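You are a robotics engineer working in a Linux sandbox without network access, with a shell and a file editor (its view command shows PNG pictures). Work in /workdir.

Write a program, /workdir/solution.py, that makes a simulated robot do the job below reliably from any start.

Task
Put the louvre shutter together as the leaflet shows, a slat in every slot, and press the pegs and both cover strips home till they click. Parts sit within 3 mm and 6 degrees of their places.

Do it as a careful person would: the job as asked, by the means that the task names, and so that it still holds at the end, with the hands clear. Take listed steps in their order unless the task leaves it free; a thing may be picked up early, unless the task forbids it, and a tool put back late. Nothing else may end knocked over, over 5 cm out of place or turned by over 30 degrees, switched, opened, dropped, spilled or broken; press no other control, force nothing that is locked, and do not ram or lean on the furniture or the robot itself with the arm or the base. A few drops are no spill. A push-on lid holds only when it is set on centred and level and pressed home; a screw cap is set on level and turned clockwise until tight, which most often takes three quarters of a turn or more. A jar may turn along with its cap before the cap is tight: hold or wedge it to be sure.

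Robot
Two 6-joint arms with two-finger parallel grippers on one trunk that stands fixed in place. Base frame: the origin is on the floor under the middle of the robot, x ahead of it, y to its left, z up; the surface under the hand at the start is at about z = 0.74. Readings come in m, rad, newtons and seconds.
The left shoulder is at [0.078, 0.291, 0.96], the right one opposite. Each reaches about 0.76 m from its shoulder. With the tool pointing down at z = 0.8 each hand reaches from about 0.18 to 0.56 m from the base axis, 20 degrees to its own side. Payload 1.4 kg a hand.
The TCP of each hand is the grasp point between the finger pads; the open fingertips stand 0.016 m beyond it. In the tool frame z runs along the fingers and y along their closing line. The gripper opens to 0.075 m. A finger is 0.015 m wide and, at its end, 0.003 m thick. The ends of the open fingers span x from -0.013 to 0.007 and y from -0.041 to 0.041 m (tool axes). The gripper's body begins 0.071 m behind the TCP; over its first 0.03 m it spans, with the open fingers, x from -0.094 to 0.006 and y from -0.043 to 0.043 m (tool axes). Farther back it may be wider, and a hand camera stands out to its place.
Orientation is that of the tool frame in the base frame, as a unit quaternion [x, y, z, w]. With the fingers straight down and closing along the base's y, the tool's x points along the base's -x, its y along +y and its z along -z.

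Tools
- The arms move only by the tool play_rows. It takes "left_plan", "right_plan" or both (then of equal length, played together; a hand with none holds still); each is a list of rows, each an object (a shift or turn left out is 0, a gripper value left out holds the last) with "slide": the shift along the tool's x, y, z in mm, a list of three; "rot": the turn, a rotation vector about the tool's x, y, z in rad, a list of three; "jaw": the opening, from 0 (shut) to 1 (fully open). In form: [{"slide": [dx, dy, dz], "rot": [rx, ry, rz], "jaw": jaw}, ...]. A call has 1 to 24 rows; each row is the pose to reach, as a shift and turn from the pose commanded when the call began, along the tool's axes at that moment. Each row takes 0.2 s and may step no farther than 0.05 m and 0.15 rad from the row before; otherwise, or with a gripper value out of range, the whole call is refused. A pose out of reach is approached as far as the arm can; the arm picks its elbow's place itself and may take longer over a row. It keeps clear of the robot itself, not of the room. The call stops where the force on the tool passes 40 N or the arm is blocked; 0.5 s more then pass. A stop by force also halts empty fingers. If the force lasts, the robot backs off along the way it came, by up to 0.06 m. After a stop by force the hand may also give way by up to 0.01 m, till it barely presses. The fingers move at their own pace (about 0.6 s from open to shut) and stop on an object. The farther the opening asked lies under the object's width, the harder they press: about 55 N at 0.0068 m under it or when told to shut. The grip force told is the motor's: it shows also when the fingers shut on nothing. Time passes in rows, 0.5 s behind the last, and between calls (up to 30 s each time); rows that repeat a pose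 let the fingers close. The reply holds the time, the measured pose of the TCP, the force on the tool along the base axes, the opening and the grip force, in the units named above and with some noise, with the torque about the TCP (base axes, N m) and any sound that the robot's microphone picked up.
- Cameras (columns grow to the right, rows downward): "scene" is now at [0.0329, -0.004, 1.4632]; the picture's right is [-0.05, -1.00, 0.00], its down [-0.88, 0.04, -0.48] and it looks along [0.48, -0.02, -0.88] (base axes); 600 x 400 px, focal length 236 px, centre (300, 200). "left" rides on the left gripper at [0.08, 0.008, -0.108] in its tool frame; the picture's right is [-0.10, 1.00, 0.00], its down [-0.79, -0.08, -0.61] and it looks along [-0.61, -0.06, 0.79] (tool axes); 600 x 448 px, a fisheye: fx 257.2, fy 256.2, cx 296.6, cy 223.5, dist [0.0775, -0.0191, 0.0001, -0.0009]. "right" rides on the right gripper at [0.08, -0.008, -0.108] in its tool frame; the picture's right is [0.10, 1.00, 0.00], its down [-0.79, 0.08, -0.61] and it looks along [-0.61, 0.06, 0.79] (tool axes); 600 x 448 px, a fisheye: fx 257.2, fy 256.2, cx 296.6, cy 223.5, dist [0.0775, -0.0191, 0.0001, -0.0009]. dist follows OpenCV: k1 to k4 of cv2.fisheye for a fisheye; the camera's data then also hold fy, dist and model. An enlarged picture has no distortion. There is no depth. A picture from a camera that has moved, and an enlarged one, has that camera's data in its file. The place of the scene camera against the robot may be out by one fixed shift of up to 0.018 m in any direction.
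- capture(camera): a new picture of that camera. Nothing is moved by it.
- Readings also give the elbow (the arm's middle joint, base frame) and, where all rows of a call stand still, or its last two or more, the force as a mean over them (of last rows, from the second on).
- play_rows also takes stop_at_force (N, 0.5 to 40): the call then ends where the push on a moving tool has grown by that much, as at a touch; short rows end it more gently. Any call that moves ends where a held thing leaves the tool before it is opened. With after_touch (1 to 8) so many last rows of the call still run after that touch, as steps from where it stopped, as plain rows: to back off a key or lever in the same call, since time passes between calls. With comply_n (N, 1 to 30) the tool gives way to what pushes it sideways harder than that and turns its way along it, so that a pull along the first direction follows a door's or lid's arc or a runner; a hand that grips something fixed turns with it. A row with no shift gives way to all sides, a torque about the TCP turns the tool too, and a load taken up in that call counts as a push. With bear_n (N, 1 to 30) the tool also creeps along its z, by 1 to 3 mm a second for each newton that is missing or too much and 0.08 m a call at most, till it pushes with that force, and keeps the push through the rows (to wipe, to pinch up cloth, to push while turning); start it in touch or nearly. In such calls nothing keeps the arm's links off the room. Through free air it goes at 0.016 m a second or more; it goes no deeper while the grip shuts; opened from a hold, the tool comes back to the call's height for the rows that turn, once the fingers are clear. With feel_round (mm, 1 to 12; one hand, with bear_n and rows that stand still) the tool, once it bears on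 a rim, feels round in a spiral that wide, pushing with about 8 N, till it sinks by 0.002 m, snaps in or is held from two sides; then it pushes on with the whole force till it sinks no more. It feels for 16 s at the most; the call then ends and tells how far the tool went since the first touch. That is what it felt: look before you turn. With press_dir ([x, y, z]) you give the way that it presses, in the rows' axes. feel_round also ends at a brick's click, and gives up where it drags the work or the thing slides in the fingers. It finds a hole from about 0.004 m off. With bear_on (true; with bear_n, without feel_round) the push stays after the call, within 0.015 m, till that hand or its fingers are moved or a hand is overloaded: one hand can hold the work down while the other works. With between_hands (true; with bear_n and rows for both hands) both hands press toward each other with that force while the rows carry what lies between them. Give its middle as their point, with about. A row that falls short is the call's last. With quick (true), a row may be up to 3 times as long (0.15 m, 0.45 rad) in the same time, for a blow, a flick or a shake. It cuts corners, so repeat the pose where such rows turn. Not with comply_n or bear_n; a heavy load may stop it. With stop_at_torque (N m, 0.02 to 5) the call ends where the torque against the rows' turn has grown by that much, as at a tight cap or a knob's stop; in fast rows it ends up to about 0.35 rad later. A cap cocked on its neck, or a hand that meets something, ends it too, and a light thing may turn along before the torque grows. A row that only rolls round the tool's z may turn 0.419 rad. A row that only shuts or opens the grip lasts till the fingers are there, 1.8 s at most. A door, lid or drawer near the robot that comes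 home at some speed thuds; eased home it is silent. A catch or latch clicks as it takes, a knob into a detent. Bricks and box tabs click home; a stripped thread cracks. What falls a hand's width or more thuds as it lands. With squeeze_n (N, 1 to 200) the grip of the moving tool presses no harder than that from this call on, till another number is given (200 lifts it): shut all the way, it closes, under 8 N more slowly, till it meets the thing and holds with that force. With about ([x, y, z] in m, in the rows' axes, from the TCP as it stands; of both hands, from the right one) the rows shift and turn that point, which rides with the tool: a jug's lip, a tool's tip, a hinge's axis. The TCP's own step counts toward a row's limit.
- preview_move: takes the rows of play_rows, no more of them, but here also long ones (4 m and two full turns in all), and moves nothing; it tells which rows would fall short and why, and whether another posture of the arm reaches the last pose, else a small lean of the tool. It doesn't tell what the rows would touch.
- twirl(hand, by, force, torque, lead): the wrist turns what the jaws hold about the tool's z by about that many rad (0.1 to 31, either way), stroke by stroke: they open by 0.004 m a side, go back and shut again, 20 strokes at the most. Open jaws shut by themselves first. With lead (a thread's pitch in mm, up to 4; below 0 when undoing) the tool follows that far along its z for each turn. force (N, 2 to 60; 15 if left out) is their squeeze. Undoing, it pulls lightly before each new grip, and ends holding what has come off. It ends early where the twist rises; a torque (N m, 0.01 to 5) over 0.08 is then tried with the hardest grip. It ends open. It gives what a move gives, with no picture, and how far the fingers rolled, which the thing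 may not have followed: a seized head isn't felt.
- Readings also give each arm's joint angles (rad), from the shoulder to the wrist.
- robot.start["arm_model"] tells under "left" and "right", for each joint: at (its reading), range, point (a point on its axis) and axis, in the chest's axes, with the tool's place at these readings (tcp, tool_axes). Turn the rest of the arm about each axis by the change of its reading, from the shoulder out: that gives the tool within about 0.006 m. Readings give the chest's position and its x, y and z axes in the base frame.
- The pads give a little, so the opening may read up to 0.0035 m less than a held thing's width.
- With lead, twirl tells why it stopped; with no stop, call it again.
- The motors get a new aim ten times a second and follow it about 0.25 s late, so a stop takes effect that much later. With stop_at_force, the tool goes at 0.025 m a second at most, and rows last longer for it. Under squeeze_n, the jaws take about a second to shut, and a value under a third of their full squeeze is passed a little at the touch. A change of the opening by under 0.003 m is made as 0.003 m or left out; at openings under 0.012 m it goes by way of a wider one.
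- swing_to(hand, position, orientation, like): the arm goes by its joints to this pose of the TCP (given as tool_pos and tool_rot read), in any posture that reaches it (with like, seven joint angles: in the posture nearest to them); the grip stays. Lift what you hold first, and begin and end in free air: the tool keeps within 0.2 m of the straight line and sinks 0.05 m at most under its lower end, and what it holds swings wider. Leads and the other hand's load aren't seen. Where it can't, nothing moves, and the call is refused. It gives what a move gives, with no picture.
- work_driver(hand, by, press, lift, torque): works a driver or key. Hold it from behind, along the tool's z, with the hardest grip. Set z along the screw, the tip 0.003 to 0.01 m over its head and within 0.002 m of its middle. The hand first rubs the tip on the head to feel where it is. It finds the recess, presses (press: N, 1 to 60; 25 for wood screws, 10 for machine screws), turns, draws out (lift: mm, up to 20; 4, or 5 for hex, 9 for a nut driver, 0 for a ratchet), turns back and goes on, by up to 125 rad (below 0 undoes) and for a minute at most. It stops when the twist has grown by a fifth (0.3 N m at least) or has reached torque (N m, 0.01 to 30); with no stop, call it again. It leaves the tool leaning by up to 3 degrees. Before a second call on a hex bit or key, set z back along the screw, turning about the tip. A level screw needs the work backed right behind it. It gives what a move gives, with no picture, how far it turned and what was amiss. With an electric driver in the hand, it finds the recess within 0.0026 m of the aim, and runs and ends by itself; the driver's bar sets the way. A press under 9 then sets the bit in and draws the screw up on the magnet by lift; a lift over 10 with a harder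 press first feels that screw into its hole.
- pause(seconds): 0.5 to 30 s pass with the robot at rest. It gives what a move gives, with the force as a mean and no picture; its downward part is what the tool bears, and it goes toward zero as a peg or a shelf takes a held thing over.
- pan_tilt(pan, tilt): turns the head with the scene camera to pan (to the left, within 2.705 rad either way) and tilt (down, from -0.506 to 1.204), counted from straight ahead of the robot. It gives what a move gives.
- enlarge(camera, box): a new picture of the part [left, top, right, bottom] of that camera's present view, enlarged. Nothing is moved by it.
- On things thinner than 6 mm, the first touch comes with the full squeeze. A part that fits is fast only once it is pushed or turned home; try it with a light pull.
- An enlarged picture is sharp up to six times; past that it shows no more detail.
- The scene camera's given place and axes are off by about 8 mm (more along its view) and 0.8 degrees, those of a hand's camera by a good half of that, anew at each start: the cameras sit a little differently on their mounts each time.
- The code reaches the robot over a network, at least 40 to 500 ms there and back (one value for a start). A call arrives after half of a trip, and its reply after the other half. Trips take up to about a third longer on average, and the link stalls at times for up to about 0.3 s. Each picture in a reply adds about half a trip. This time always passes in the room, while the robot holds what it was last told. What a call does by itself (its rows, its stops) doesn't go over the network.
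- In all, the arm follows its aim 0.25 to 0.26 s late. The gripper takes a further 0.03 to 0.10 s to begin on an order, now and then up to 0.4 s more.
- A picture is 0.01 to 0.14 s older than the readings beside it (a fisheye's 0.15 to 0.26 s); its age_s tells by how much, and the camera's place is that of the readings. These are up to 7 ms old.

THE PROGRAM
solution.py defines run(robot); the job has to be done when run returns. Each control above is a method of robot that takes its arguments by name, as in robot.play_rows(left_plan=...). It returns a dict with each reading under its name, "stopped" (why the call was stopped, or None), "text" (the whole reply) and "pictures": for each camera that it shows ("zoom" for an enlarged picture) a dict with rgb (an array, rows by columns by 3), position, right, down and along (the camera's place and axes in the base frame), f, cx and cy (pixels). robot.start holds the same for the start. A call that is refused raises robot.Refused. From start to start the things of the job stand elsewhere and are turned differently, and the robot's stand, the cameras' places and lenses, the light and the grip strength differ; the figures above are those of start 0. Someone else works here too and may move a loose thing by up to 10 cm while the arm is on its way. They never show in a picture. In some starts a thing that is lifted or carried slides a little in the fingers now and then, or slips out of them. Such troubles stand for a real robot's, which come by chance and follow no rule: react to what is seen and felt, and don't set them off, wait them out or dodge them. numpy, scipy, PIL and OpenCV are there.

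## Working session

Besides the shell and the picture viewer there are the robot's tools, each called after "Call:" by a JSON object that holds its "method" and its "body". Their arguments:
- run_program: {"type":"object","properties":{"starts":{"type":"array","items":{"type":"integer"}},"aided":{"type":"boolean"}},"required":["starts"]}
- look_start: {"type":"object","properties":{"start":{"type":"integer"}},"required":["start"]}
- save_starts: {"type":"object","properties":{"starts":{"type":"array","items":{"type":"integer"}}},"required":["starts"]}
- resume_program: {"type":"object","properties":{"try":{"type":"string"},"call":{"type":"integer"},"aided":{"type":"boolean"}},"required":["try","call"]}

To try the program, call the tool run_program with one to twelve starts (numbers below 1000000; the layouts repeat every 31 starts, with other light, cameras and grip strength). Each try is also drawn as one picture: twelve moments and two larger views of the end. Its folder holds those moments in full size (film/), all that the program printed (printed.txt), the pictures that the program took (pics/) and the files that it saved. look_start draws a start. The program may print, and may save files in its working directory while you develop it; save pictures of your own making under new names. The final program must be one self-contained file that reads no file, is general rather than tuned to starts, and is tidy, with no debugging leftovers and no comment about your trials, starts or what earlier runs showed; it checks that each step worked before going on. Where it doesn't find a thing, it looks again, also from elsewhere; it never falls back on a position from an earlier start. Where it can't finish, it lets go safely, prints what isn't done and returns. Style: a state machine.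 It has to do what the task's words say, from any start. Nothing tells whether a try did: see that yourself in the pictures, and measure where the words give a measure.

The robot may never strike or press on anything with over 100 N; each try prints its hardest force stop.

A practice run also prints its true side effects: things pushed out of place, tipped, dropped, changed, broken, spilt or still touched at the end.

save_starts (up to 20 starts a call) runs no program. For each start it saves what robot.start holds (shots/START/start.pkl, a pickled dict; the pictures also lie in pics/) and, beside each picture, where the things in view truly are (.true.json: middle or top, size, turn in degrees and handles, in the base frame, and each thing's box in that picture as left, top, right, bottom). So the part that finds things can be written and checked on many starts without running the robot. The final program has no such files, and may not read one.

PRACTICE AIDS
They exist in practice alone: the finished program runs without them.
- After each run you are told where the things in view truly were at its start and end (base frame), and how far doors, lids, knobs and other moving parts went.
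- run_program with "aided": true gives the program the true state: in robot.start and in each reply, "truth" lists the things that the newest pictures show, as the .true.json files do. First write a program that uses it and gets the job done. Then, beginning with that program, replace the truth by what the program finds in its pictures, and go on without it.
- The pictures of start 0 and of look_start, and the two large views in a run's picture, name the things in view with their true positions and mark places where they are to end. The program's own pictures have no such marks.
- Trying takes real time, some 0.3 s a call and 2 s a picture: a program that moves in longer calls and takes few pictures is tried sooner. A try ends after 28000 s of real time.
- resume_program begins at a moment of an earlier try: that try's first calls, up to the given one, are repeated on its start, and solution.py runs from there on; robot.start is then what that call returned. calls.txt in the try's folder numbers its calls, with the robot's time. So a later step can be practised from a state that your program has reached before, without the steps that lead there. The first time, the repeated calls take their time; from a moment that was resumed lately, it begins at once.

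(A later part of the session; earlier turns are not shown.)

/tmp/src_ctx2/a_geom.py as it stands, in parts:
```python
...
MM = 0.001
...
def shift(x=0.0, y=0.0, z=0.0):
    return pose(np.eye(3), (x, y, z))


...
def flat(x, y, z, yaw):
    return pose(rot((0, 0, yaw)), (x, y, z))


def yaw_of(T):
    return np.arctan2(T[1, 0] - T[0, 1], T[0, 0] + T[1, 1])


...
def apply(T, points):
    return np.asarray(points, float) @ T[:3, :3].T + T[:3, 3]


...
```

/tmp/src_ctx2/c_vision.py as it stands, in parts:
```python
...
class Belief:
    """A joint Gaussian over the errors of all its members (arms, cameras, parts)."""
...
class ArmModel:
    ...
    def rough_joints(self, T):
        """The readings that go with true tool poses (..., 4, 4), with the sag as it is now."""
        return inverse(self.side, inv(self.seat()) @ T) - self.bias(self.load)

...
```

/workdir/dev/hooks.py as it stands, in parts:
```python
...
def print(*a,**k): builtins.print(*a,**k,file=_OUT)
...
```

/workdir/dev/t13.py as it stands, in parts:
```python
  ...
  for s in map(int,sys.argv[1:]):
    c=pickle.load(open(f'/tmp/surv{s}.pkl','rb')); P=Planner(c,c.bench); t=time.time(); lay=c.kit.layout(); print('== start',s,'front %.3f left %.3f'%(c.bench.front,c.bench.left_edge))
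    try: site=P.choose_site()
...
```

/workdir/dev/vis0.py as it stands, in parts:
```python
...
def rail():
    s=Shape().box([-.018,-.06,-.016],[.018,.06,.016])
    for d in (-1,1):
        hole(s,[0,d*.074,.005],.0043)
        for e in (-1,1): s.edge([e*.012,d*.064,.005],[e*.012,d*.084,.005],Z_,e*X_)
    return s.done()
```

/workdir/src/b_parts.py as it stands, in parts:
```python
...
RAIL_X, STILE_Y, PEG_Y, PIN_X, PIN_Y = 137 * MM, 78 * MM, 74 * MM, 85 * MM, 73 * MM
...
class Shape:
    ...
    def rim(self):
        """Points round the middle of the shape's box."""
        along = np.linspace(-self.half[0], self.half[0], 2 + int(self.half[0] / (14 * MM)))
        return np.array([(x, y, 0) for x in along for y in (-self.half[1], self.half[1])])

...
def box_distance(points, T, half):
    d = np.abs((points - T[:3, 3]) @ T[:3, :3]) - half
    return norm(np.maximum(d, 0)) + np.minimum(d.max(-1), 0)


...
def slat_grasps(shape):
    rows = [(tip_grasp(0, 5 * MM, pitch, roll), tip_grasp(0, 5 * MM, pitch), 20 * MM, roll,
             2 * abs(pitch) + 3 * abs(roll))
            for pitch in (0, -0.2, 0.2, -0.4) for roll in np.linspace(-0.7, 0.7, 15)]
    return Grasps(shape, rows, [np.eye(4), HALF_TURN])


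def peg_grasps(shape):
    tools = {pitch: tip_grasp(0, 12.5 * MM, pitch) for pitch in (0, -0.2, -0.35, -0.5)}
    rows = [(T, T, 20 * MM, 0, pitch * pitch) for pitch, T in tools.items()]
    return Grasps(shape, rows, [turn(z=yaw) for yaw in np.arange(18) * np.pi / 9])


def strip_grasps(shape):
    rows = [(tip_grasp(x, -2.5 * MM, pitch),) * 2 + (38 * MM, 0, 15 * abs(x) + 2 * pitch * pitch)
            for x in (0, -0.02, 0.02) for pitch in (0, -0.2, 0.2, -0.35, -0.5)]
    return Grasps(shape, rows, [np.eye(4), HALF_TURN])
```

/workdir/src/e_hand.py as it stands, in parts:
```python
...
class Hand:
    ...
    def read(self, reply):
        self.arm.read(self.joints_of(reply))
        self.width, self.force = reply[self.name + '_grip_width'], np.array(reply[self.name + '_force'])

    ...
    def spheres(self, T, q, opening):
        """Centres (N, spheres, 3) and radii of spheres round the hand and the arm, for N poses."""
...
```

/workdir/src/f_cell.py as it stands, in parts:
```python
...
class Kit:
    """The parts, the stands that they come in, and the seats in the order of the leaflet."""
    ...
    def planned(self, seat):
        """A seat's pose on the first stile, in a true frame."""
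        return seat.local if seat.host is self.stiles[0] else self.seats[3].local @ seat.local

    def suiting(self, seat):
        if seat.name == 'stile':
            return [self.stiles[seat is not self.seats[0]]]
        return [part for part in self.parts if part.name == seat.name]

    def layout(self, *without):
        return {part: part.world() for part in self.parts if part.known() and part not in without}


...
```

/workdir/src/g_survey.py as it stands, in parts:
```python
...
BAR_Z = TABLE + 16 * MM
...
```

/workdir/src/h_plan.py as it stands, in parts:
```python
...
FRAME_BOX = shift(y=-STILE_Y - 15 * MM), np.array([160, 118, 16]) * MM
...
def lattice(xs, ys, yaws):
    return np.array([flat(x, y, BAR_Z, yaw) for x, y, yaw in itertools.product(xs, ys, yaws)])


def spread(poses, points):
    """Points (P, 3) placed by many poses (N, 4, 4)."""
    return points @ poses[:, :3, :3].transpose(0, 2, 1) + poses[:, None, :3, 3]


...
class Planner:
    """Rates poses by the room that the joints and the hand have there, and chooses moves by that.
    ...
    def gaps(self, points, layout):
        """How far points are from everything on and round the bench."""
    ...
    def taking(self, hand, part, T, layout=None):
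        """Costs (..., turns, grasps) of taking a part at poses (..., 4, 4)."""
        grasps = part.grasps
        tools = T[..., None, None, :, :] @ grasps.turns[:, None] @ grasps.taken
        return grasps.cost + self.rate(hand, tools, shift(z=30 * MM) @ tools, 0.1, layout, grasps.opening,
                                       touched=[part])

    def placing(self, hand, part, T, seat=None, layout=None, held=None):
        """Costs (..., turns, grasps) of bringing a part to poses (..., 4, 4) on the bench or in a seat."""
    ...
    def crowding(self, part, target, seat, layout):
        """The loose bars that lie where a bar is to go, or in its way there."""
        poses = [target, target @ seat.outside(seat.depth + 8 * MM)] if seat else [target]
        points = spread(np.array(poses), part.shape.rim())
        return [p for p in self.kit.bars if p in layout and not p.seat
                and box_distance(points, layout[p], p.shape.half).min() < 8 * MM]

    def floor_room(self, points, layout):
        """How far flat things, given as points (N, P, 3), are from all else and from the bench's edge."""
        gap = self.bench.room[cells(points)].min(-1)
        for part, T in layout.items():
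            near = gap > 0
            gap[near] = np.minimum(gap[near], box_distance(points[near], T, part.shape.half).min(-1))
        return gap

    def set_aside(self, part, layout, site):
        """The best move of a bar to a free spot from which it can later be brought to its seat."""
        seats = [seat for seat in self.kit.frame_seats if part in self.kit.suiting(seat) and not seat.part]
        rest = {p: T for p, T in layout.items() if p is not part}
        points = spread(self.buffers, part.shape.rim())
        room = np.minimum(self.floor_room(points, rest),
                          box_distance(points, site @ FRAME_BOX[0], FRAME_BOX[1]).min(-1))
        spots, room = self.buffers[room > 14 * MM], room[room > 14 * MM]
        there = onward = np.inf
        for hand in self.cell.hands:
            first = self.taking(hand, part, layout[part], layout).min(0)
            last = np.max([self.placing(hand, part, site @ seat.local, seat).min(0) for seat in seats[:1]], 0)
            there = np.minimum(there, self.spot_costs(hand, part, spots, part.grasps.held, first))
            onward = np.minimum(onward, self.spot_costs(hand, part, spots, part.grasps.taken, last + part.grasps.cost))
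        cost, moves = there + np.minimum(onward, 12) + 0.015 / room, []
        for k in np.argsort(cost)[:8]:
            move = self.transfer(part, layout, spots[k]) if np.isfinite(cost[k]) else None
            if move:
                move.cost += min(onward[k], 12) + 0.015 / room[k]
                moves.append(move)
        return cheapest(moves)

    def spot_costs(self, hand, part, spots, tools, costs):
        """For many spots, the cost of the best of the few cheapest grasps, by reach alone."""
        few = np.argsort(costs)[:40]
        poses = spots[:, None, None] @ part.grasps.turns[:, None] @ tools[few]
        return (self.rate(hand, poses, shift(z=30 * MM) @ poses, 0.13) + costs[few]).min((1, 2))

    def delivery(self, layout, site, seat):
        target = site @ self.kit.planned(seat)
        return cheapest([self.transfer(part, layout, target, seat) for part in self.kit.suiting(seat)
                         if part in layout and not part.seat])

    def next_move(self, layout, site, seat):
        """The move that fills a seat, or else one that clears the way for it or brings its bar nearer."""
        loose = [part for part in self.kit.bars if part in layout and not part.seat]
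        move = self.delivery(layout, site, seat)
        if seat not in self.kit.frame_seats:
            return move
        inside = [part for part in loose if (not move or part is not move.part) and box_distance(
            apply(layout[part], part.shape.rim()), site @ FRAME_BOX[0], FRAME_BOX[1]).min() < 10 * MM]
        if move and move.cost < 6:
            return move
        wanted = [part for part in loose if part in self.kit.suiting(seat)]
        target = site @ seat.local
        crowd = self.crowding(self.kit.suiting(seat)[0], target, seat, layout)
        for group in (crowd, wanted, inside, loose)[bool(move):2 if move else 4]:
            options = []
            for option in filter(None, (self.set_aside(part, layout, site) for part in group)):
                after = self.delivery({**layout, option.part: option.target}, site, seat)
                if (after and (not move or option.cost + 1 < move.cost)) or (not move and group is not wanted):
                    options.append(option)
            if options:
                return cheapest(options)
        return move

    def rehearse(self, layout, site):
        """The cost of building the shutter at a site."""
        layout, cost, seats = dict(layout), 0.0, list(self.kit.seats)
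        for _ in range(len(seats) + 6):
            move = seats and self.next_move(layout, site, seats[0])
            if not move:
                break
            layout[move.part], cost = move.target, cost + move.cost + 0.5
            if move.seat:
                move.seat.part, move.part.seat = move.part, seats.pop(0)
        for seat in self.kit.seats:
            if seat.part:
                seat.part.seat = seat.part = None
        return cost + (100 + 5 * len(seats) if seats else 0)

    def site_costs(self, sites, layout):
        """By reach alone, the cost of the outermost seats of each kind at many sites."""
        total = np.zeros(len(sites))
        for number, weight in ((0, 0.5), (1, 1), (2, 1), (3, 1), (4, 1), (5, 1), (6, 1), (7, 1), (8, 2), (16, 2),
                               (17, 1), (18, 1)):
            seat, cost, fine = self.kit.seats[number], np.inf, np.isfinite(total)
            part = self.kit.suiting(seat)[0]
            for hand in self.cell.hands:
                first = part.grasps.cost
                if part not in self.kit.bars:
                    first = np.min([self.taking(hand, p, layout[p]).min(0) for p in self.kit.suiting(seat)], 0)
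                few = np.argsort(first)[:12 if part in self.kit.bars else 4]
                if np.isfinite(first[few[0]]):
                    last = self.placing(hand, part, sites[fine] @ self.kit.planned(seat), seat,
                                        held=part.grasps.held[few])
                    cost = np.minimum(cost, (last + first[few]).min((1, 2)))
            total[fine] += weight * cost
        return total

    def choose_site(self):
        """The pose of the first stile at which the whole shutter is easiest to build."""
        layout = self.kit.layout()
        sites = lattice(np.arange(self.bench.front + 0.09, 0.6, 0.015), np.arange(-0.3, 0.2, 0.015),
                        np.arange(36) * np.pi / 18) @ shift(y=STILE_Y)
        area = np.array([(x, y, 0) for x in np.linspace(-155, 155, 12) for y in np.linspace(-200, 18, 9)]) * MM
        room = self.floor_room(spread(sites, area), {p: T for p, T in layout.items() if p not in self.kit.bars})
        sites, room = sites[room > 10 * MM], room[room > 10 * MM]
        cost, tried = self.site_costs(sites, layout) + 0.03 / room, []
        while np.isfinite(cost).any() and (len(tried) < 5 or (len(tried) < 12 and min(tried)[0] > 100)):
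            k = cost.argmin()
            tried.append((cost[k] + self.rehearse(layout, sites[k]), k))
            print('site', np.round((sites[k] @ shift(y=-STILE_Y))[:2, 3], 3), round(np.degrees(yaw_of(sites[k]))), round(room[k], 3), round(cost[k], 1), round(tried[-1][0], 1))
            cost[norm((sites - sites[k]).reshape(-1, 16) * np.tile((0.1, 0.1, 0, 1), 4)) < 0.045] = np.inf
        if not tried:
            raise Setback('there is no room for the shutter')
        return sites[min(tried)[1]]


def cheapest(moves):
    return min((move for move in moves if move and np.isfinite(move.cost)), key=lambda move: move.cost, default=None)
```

View /tmp/a.png

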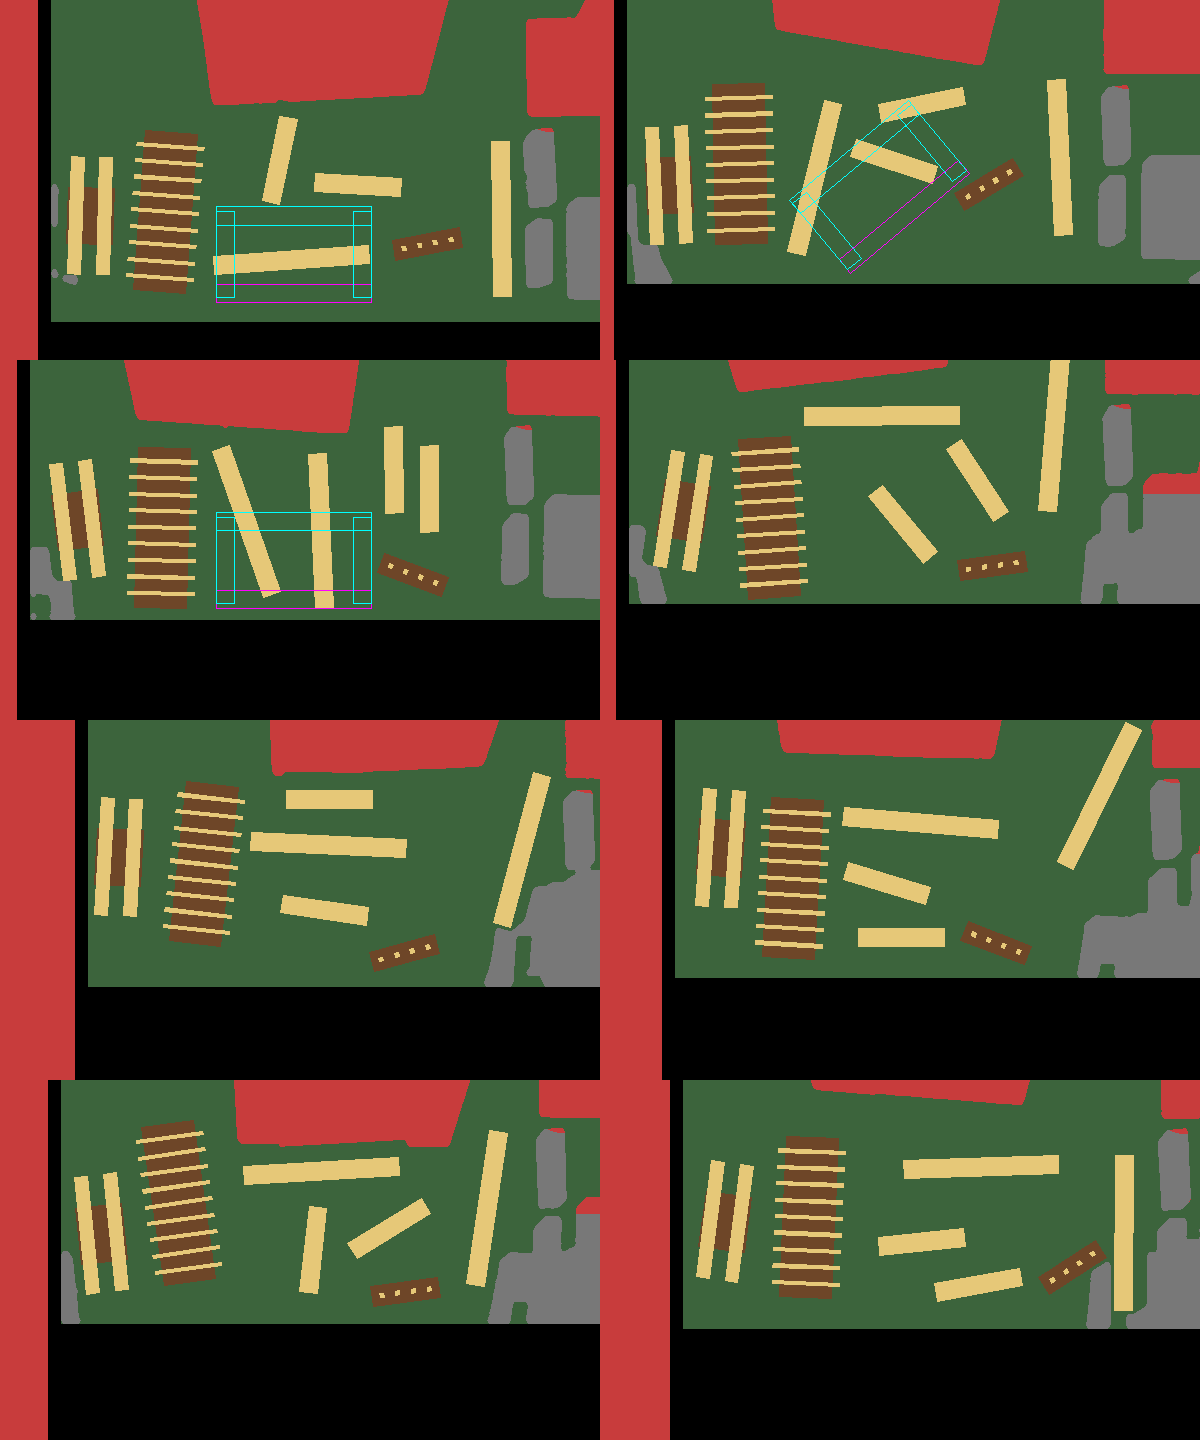

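```bash
cd /workdir && cat > /tmp/v.py <<'E'
exec(open('/workdir/dev/lib.py').read())
for s in (7,10,12,13,14,15,16,18):
    c=pickle.load(open(f'/tmp/surv{s}.pkl','rb')); self=Planner(c,c.bench); layout=c.kit.layout()
    sites = lattice(np.arange(self.bench.front + 0.09, 0.6, 0.015), np.arange(-0.3, 0.2, 0.015),np.arange(36) * np.pi / 18) @ shift(y=STILE_Y)
    area = np.array([(x, y, 0) for x in np.linspace(-155, 155, 12) for y in np.linspace(-200, 18, 9)]) * MM
    room = self.floor_room(spread(sites, area), {p: T for p, T in layout.items() if p not in self.kit.bars})
    sites=sites[room>.01]; C=[]
    for number in (0,1,2,3,4,5,6,7,8,16,17,18):
        seat=c.kit.seats[number]; part=c.kit.suiting(seat)[0]; cost=np.full(len(sites),np.inf)
        for hand in c.hands:
            first=part.grasps.cost
            if part not in c.kit.bars: first=np.min([self.taking(hand,p,layout[p]).min(0) for p in self.kit.suiting(seat)],0)
            few=np.argsort(first)[:12 if part in c.kit.bars else 4]
            cost=np.minimum(cost,(self.placing(hand,part,sites@c.kit.planned(seat),seat,held=part.grasps.held[few])+first[few]).min((1,2)))
        C.append(np.isfinite(cost))
    C=np.array(C); n=C.sum(0); print(s,len(sites),C.sum(1))
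    for k in np.argsort(-n)[:3]: print('   ',(sites[k]@shift(y=-STILE_Y))[:2,3].round(3),round(np.degrees(yaw_of(sites[k]))),C[:,k].astype(int))
E
python3 /tmp/v.py
```

```text
7 1825 [1383 1343 1356 1313 1475 1587 1509 1594 1488 1162  296  210]
    [ 0.392 -0.12 ] 90 [1 1 1 1 1 1 1 1 1 1 1 0]
    [ 0.437 -0.165] 180 [1 1 1 1 1 1 1 1 1 1 0 1]
    [ 0.437 -0.09 ] 180 [1 1 1 1 1 1 1 1 1 1 0 1]
10 1306 [892 660 683 650 751 678 822 685 336 577 623 609]
    [0.415 0.   ] 90 [1 1 1 0 1 0 1 1 1 1 1 1]
    [0.415 0.015] 90 [1 1 1 0 1 0 1 1 1 1 1 1]
    [0.415 0.03 ] 90 [1 1 1 0 1 0 1 1 1 1 1 1]
12 968 [599 494 526 385 619 628 729 583 647 552 113  66]
    [ 0.495 -0.06 ] 110 [1 1 1 0 1 1 1 1 1 1 1 0]
    [ 0.495 -0.045] 110 [1 1 1 0 1 1 1 1 1 1 1 0]
    [ 0.51 -0.06] 100 [1 1 1 0 1 1 1 1 1 1 1 0]
13 793 [468 609 608 426 628 681 625 714 732 507 119 104]
    [ 0.479 -0.105] 130 [1 1 1 0 1 1 1 1 1 1 1 1]
    [ 0.449 -0.12 ] 110 [1 1 1 0 1 1 1 1 1 1 1 0]
    [ 0.449 -0.06 ] 180 [1 1 0 1 1 1 1 1 1 1 0 1]
14 766 [475 410 449 356 570 505 553 587 639 414  78  70]
    [ 0.482 -0.045] 170 [1 1 0 1 1 1 1 0 1 1 1 1]
    [ 0.527 -0.105] 110 [1 1 1 0 1 1 1 1 1 1 1 0]
    [ 0.527 -0.105] 100 [1 1 1 0 1 1 1 1 1 1 1 0]
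15 153 [ 80 126 128  90 131 132 113 144 139 127  25  18]
    [ 0.495 -0.075] 100 [1 1 1 0 1 1 1 1 1 1 1 0]
    [ 0.495 -0.09 ] 110 [1 1 1 0 1 1 1 1 1 1 1 0]
    [ 0.495 -0.06 ] 100 [1 1 1 0 1 1 1 1 1 1 1 0]
16 1691 [1149  917  923  972 1096 1172 1226 1071 1139  939  164  105]
    [ 0.425 -0.15 ] 90 [1 1 1 1 1 1 1 1 1 1 1 0]
    [ 0.425 -0.135] 90 [1 1 1 1 1 1 1 1 1 1 1 0]
    [ 0.425 -0.12 ] 90 [1 1 1 1 1 1 1 1 1 1 1 0]
18 181 [132  58  63  81 117  94 137  67 105  97  29  25]
    [ 0.506 -0.03 ] 170 [1 1 0 1 1 1 1 0 1 1 0 1]
    [ 0.491 -0.03 ] 180 [1 1 0 1 1 1 0 0 1 1 0 1]
    [ 0.506 -0.03 ] 180 [1 1 0 1 1 1 0 0 1 1 0 1]
```

```bash
cd /workdir && python3 - <<'E'
p='/workdir/src/b_parts.py'; s=open(p).read()
s=s.replace("for pitch in (0, -0.2, -0.35, -0.5)}","for pitch in (0, -0.2, -0.35, -0.5, -0.62)}")
s=s.replace("(T, T, 20 * MM, 0, pitch * pitch)","(T, T, 20 * MM, 0, 3 * pitch * pitch)")
s=s.replace('''(38 * MM, 0, 15 * abs(x) + 2 * pitch * pitch)
            for x in (0, -0.02, 0.02) for pitch in (0, -0.2, 0.2, -0.35, -0.5)]''','''(38 * MM, 0, 15 * abs(x) + 2 * pitch * pitch)
            for x in np.array([0, -30, 30, -60, 60, -85, 85]) * MM for pitch in (0, -0.2, 0.2, -0.35, -0.5, -0.62)]''')
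open(p,'w').write(s)
p='/workdir/src/h_plan.py'; s=open(p).read()
a=s.index('    def site_costs'); b=s.index('    def choose_site')
s=s[:a]+'''    def site_costs(self, sites, layout):
        """By reach alone, the cost of the outermost seats of each kind at many sites."""
        total = np.zeros(len(sites))
        for number in (16, 8, 18, 17, 4, 5, 6, 7, 0, 1, 2, 3):
            seat, fine = self.kit.seats[number], np.isfinite(total)
            part, cost = self.kit.suiting(seat)[0], np.full(fine.sum(), np.inf)
            for hand in self.cell.hands:
                first = part.grasps.cost
                if part not in self.kit.bars:
                    first = np.min([self.taking(hand, p, layout[p]).min(0) for p in self.kit.suiting(seat)], 0)
                few = np.isfinite(first) & ((part.grasps.roll == 0) | (part not in self.kit.bars))
                if few.any():
                    last = self.placing(hand, part, sites[fine] @ self.kit.planned(seat), seat,
                                        held=part.grasps.held[few])
                    cost = np.minimum(cost, (last + first[few]).min((1, 2)))
            total[fine] += cost
        return total

'''+s[b:]
open(p,'w').write(s)
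p='/workdir/src/b_parts.py'; s=open(p).read()
s=s.replace("for roll in np.linspace(-0.7, 0.7, 15)]","for roll in np.arange(-7, 8) / 10]")
open(p,'w').write(s)
p='/workdir/dev/t13.py'; s=open(p).read()
s=s.replace("P=Planner(c,c.bench);","k=Kit(Belief()); [setattr(a,'grasps',b.grasps) for a,b in zip(c.kit.parts,k.parts)]; P=Planner(c,c.bench);")
open(p,'w').write(s)
E
export OMP_NUM_THREADS=1 OPENBLAS_NUM_THREADS=1; (timeout 570 python3 dev/t13.py 6 7 10 12 > /tmp/o1 2>&1 &) ; timeout 570 python3 dev/t13.py 13 14 15 16 18 > /tmp/o2 2>&1; sleep 5; cat /tmp/o1 /tmp/o2 | sed 's/\(Lsl:[0-9.]* \)\{7\}//'
```

```text
== start 6 front 0.182 left 0.442
site [ 0.362 -0.09 ] 110 0.027 7.5 40.2
site [ 0.377 -0.12 ] 120 0.031 7.7 47.0
site [ 0.392 -0.105] 140 0.03 8.2 45.2
site [ 0.392 -0.135] 100 0.039 8.4 42.8
site [ 0.392 -0.075] 100 0.03 8.5 42.6
Rst:1.4 Rra:1.5 Rra:1.3 Rst:1.6 Rpe:0.8 Rpe:1.0 Rpe:0.8 Rpe:0.9 Lsl:1.1 Lsl:1.2 Lst:1.9 Lst:2.2 24s
== start 7 front 0.272 left 0.402
site [ 0.392 -0.09 ] 90 0.024 9.4 47.4
site [ 0.422 -0.105] 100 0.017 10.6 49.4
site [ 0.437 -0.135] 110 0.018 10.9 50.1
site [ 0.467 -0.12 ] 130 0.022 11.7 510.1
site [ 0.422 -0.09 ] -90 0.026 11.9 182.2
Rst:1.2 Rra:1.7 Rra:2.4 Rst:1.9 Rpe:0.9 Rpe:1.4 Rpe:0.7 Rpe:0.8 Lsl:1.6 Lsl:2.0 Lst:2.2 Lst:2.5 44s
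== start 10 front 0.310 left 0.490
site [0.43  0.015] 90 0.024 11.9 63.8
site [ 0.505 -0.045] 130 0.022 13.4 70.2
site [ 0.49  -0.015] 120 0.014 14.0 70.1
site [ 0.505 -0.075] 140 0.014 14.6 297.5
site [0.475 0.015] 90 0.029 14.7 326.8
Rra*:3.7 Rst:1.9 Lra:2.6 Rra:3.4 Rst:2.4 Rpe:1.5 Lpe:2.5 Rpe:0.8 Rpe:1.1 Lsl:3.0 Lsl:3.6 Lst:2.1 Lst:2.4 124s
== start 13 front 0.284 left 0.384
site [ 0.449 -0.12 ] 110 0.015 12.2 510.2
site [ 0.479 -0.12 ] 130 0.019 12.7 510.8
site [ 0.479 -0.09 ] 150 0.012 13.6 63.6
site [ 0.464 -0.06 ] 170 0.01 14.7 65.0
site [ 0.479 -0.165] 110 0.027 14.8 519.3
Rra*:2.6 Rst:2.2 Rra:1.5 Rra:4.3 Rst:2.5 Rpe:0.8 Rpe:1.0 Rpe:1.2 Rpe:2.3 Lsl:2.6 Lsl:3.1 Lst:2.5 Lst:2.9 94s
== start 14 front 0.302 left 0.410
site [ 0.497 -0.105] 130 0.015 14.1 511.7
site [ 0.497 -0.09 ] 150 0.012 14.8 62.4
site [ 0.512 -0.105] 110 0.021 15.5 514.5
site [ 0.527 -0.15 ] 120 0.017 17.6 517.7
site [ 0.542 -0.105] 120 0.013 18.7 300.4
Rra*:2.7 Rst:3.0 Rra:1.5 Rra:2.4 Rst:2.8 Rpe:0.8 Rpe:1.0 Rpe:1.4 Rpe:2.6 Lsl:2.1 Lsl:2.6 Lst:2.6 Lst:2.4 146s
== start 15 front 0.330 left 0.438
site [ 0.495 -0.09 ] 110 0.022 14.2 507.3
site [ 0.495 -0.06 ] 100 0.014 16.0 520.9
site [ 0.51  -0.135] 110 0.019 17.7 523.6
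site [ 0.525 -0.075] -70 0.028 19.9 197.5
site [ 0.525 -0.12 ] -70 0.012 21.9 203.1
Lst:5.2 Rra:1.8 Rra:1.9 Rst:1.9 Rpe:2.2 Rpe:0.9 Lpe:2.3 Rpe:1.0 Rsl:3.8 Rsl:4.3 Rsl:5.0 Rsl:6.1 FAIL:slat FAIL:slat FAIL:slat FAIL:slat FAIL:slat Lst:3.1 Lst:2.3 75s
== start 16 front 0.320 left 0.394
site [ 0.44  -0.105] 90 0.024 12.0 63.3
site [ 0.425 -0.15 ] 90 0.01 13.8 61.6
site [ 0.485 -0.135] 110 0.022 14.6 528.8
site [ 0.47  -0.105] -90 0.024 15.7 190.2
site [ 0.5   -0.165] 120 0.02 15.8 530.3
Rst:3.4 Rra:1.8 Rra:1.4 Rst:1.8 Rpe:0.9 Rpe:1.4 Rpe:0.8 Rpe:1.0 Lsl:2.9 Lsl:3.5 Lst:2.3 Lst:3.3 80s
== start 18 front 0.326 left 0.496
site [ 0.551 -0.03 ] 110 0.017 19.0 315.4
Rst*:3.3 Rra*:4.4 Rst:1.5 Rra:2.5 Rra:3.4 Rst*:4.6 Rst*:4.4 Rst*:4.4 Rst*:4.4 Rst*:4.4 Rst*:4.4 Rst*:4.4 Rst*:4.4 Rst*:4.4 Rst*:4.4 Rst*:4.4 Rst*:4.4 Rst*:4.4 Rst*:4.4 Rst*:4.4 Rst*:4.4 Rst*:4.4 Rst*:4.4 Rst*:4.4 Rst*:4.4 Rst*:4.4 Rst*:4.4 Rst*:4.4 Rst*:4.4 Rst*:4.4 138s
```

```bash
cd /workdir && cat > /tmp/v.py <<'E'
exec(open('/workdir/dev/lib.py').read())
for s,x,y,yaw in ((13,.449,-.12,110),(13,.479,-.12,130),(15,.495,-.09,110),(18,.551,-.03,110),(7,.467,-.12,130)):
    c=pickle.load(open(f'/tmp/surv{s}.pkl','rb')); k=Kit(Belief()); [setattr(a,'grasps',b.grasps) for a,b in zip(c.kit.parts,k.parts)]
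    P=Planner(c,c.bench); k=c.kit; site=flat(x,y,BAR_Z,np.radians(yaw))@shift(y=STILE_Y); lay=k.layout(*k.bars); print(s,yaw)
    for seat,part in zip(k.frame_seats,(k.stiles[0],*k.rails,k.stiles[1])):
        T=site@seat.local; o=[]
        for h in c.hands:
            a=P.placing(h,part,T,seat)+part.grasps.cost; b=P.placing(h,part,T,seat,lay)+part.grasps.cost
            o.append(f'{h.name} reach {a.min():.1f} clear {b.min():.1f}')
            if np.isfinite(a.min()) and not np.isfinite(b.min()):
                i,j=np.unravel_index(a.argmin(),a.shape); U=(T@part.grasps.turns[i]@part.grasps.held[j])[None]
                C,r=h.spheres(U,h.arm.rough_joints(U),.048); g=P.gaps(C,lay)-r; m=g.argmin(); o.append(f'sphere {m} {C[0,m].round(3)} gap {g.min():.3f} bench {(P.gaps(C,{})-r).min():.3f}')
        print('  ',seat.name,*o); lay[part]=T; part.seat=seat
E
python3 /tmp/v.py
```

```text
13 110
   stile left reach 0.8 clear 1.2 right reach 0.3 clear 0.6
   rail left reach 0.5 clear 0.8 right reach 0.5 clear 0.9
   rail left reach inf clear inf right reach 0.5 clear 0.9
   stile left reach 1.3 clear 1.7 right reach inf clear inf
13 130
   stile left reach 1.0 clear 1.3 right reach 0.3 clear 0.7
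   rail left reach 0.4 clear 0.8 right reach 0.5 clear 0.9
   rail left reach inf clear inf right reach 0.7 clear 1.1
   stile left reach 1.1 clear 1.5 right reach inf clear inf
15 110
   stile left reach 0.8 clear 1.2 right reach 0.3 clear 0.7
   rail left reach 0.5 clear 0.9 right reach 0.7 clear 1.1
   rail left reach inf clear inf right reach 0.6 clear 1.0
   stile left reach 1.6 clear 2.2 right reach inf clear inf
18 110
   stile left reach 0.8 clear 1.2 right reach 0.5 clear 0.8
   rail left reach 0.6 clear 1.0 right reach 1.3 clear 1.7
   rail left reach inf clear inf right reach 0.9 clear 1.3
   stile left reach 2.3 clear inf sphere 28 [0.545 0.214 0.799] gap -0.013 bench 0.006 right reach inf clear inf
7 130
   stile left reach 0.9 clear 1.3 right reach 0.3 clear 0.6
   rail left reach 0.4 clear 0.7 right reach 0.4 clear 0.8
   rail left reach inf clear inf right reach 0.7 clear 1.1
   stile left reach 1.0 clear 1.4 right reach inf clear inf
```

```bash
cd /workdir && python3 - <<'E'
p='/workdir/src/h_plan.py'; s=open(p).read()
s=s.replace('''        spots, room = self.buffers[room > 14 * MM], room[room > 14 * MM]
''','''        spots, room = self.buffers[room > 14 * MM], room[room > 14 * MM]
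        if seat is self.kit.frame_seats[-1] and all(rail.seat for rail in self.kit.rails):
            on_rails = [site @ shift(0, y * MM, 32 * MM) for y in (-55, -80, -105)]
            spots, room = np.concatenate([spots, on_rails]), np.r_[room, [14 * MM] * 3]
''')
s=s.replace('''        seats = [seat for seat in self.kit.frame_seats if part in self.kit.suiting(seat) and not seat.part]
''','''        seat = next(seat for seat in self.kit.frame_seats if part in self.kit.suiting(seat) and not seat.part)
''')
s=s.replace('''            last = np.max([self.placing(hand, part, site @ seat.local, seat).min(0) for seat in seats[:1]], 0)
''','''            last = self.placing(hand, part, site @ seat.local, seat).min(0)
''')
s=s.replace('''        few = np.argsort(costs)[:40]
''','''        few = np.argsort(costs + np.abs(part.grasps.roll))[:60]
''')
a=s.index('    def next_move'); b=s.index('    def rehearse')
s=s[:a]+'''    def next_move(self, layout, site, seat):
        """The move that fills a seat, or else one that clears the way for it or brings its bar nearer."""
        move = self.delivery(layout, site, seat)
        if seat not in self.kit.frame_seats or (move and move.cost < 6):
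            return move
        loose = [part for part in self.kit.bars if part in layout and not part.seat]
        wanted = [part for part in loose if part in self.kit.suiting(seat)]
        crowd = self.crowding(self.kit.suiting(seat)[0], site @ seat.local, seat, layout)
        inside = [part for part in loose if part not in wanted and box_distance(
            apply(layout[part], part.shape.rim()), site @ FRAME_BOX[0], FRAME_BOX[1]).min() < 10 * MM]
        groups = [wanted] if move else [[p for p in crowd if [p] != wanted], wanted, inside, loose]
        for group in groups:
            options = []
            for option in filter(None, (self.set_aside(part, layout, site) for part in group)):
                after = self.delivery({**layout, option.part: option.target}, site, seat)
                if (after and (not move or option.cost + 1 < move.cost)) or group not in (wanted, loose):
                    options.append(option)
            if options:
                return cheapest(options)
        return move

'''+s[b:]
s=s.replace('''        for group in groups:
''','''        for group, progress in zip(groups, (not move, False, True, False)):
''').replace(" or group not in (wanted, loose):"," or progress:")
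open(p,'w').write(s)
E
export OMP_NUM_THREADS=1 OPENBLAS_NUM_THREADS=1; (timeout 570 python3 dev/t13.py 7 12 16 18 > /tmp/o1 2>&1 &) ; timeout 570 python3 dev/t13.py 13 14 15 > /tmp/o2 2>&1; sleep 45; cat /tmp/o1 /tmp/o2 | sed 's/\(Lsl:[0-9.]* \)\{7\}//'
```

```text
== start 7 front 0.272 left 0.402
site [ 0.392 -0.09 ] 90 0.024 9.4 47.4
site [ 0.422 -0.105] 100 0.017 10.6 49.4
site [ 0.437 -0.135] 110 0.018 10.9 50.1
site [ 0.467 -0.12 ] 130 0.022 11.7 59.6
site [ 0.422 -0.09 ] -90 0.026 11.9 182.2
Rst:1.2 Rra:1.7 Rra:2.4 Rst:1.9 Rpe:0.9 Rpe:1.4 Rpe:0.7 Rpe:0.8 Lsl:1.6 Lsl:2.0 Lst:2.2 Lst:2.5 27s
== start 12 front 0.330 left 0.502
site [ 0.495 -0.045] 110 0.016 14.1 217.1
site [ 0.51  -0.075] 120 0.02 14.2 213.0
site [ 0.525 -0.105] 130 0.022 16.7 215.4
site [ 0.54  -0.045] 110 0.017 17.6 221.0
site [ 0.54 -0.12] 110 0.032 19.3 222.5
site [ 0.525 -0.045] -70 0.017 19.7 222.5
Rra*:3.4 FAIL:stile Rra:1.8 FAIL:rail Rra*:3.5 FAIL:stile Rpe:0.9 Rpe:1.9 Rpe:1.0 Rpe:2.2 Lsl:1.9 Lsl:2.5 Lst:2.3 Lst:2.7 41s
== start 16 front 0.320 left 0.394
site [ 0.44  -0.105] 90 0.024 12.0 63.3
site [ 0.425 -0.15 ] 90 0.01 13.8 61.6
site [ 0.485 -0.135] 110 0.022 14.6 207.0
site [ 0.47  -0.105] -90 0.024 15.7 190.2
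site [ 0.5   -0.165] 120 0.02 15.8 76.6
Rst:3.4 Rra:1.8 Rra:1.4 Rst:1.8 Rpe:0.9 Rpe:1.4 Rpe:0.8 Rpe:1.0 Lsl:2.9 Lsl:3.5 Lst:2.3 Lst:3.3 22s
== start 18 front 0.326 left 0.496
site [ 0.551 -0.03 ] 110 0.017 19.0 212.0
Lra*:3.6 Rst:2.1 Lra:1.9 Rra:3.4 FAIL:stile Rpe:1.5 Lpe:2.4 Rpe:1.1 Rpe:2.7 Lsl:2.5 Lsl:3.0 Lst:2.3 Lst:3.4 13s
== start 13 front 0.284 left 0.384
site [ 0.449 -0.12 ] 110 0.015 12.2 66.2
site [ 0.479 -0.12 ] 130 0.019 12.7 66.8
site [ 0.479 -0.09 ] 150 0.012 13.6 63.6
site [ 0.464 -0.06 ] 170 0.01 14.7 65.0
site [ 0.479 -0.165] 110 0.027 14.8 174.4
Rra*:2.6 Rst:2.2 Rra:1.5 Rra:4.3 Rst:2.5 Rpe:0.8 Rpe:1.0 Rpe:1.2 Rpe:2.3 Lsl:2.6 Lsl:3.1 Lst:2.5 Lst:2.9 30s
== start 14 front 0.302 left 0.410
site [ 0.497 -0.105] 130 0.015 14.1 65.9
site [ 0.497 -0.09 ] 150 0.012 14.8 62.4
site [ 0.512 -0.105] 110 0.021 15.5 207.2
site [ 0.527 -0.15 ] 120 0.017 17.6 76.4
site [ 0.542 -0.105] 120 0.013 18.7 217.2
Rra*:2.7 Rst:3.0 Rra:1.5 Rra:2.4 Rst:2.8 Rpe:0.8 Rpe:1.0 Rpe:1.4 Rpe:2.6 Lsl:2.1 Lsl:2.6 Lst:2.6 Lst:2.4 28s
== start 15 front 0.330 left 0.438
site [ 0.495 -0.09 ] 110 0.022 14.2 76.7
site [ 0.495 -0.06 ] 100 0.014 16.0 209.1
site [ 0.51  -0.135] 110 0.019 17.7 83.6
site [ 0.525 -0.075] -70 0.028 19.9 197.5
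site [ 0.525 -0.12 ] -70 0.012 21.9 203.1
Rra*:3.3 Lra*:3.7 Rst:3.4 Lra:1.6 Rra:1.8 Rst*:4.6 Lst:2.6 Rpe:0.9 Rpe:1.9 Rpe:0.9 Rpe:1.7 Lsl:3.0 Lsl:3.7 Lst:2.2 Lst:2.8 21s
```

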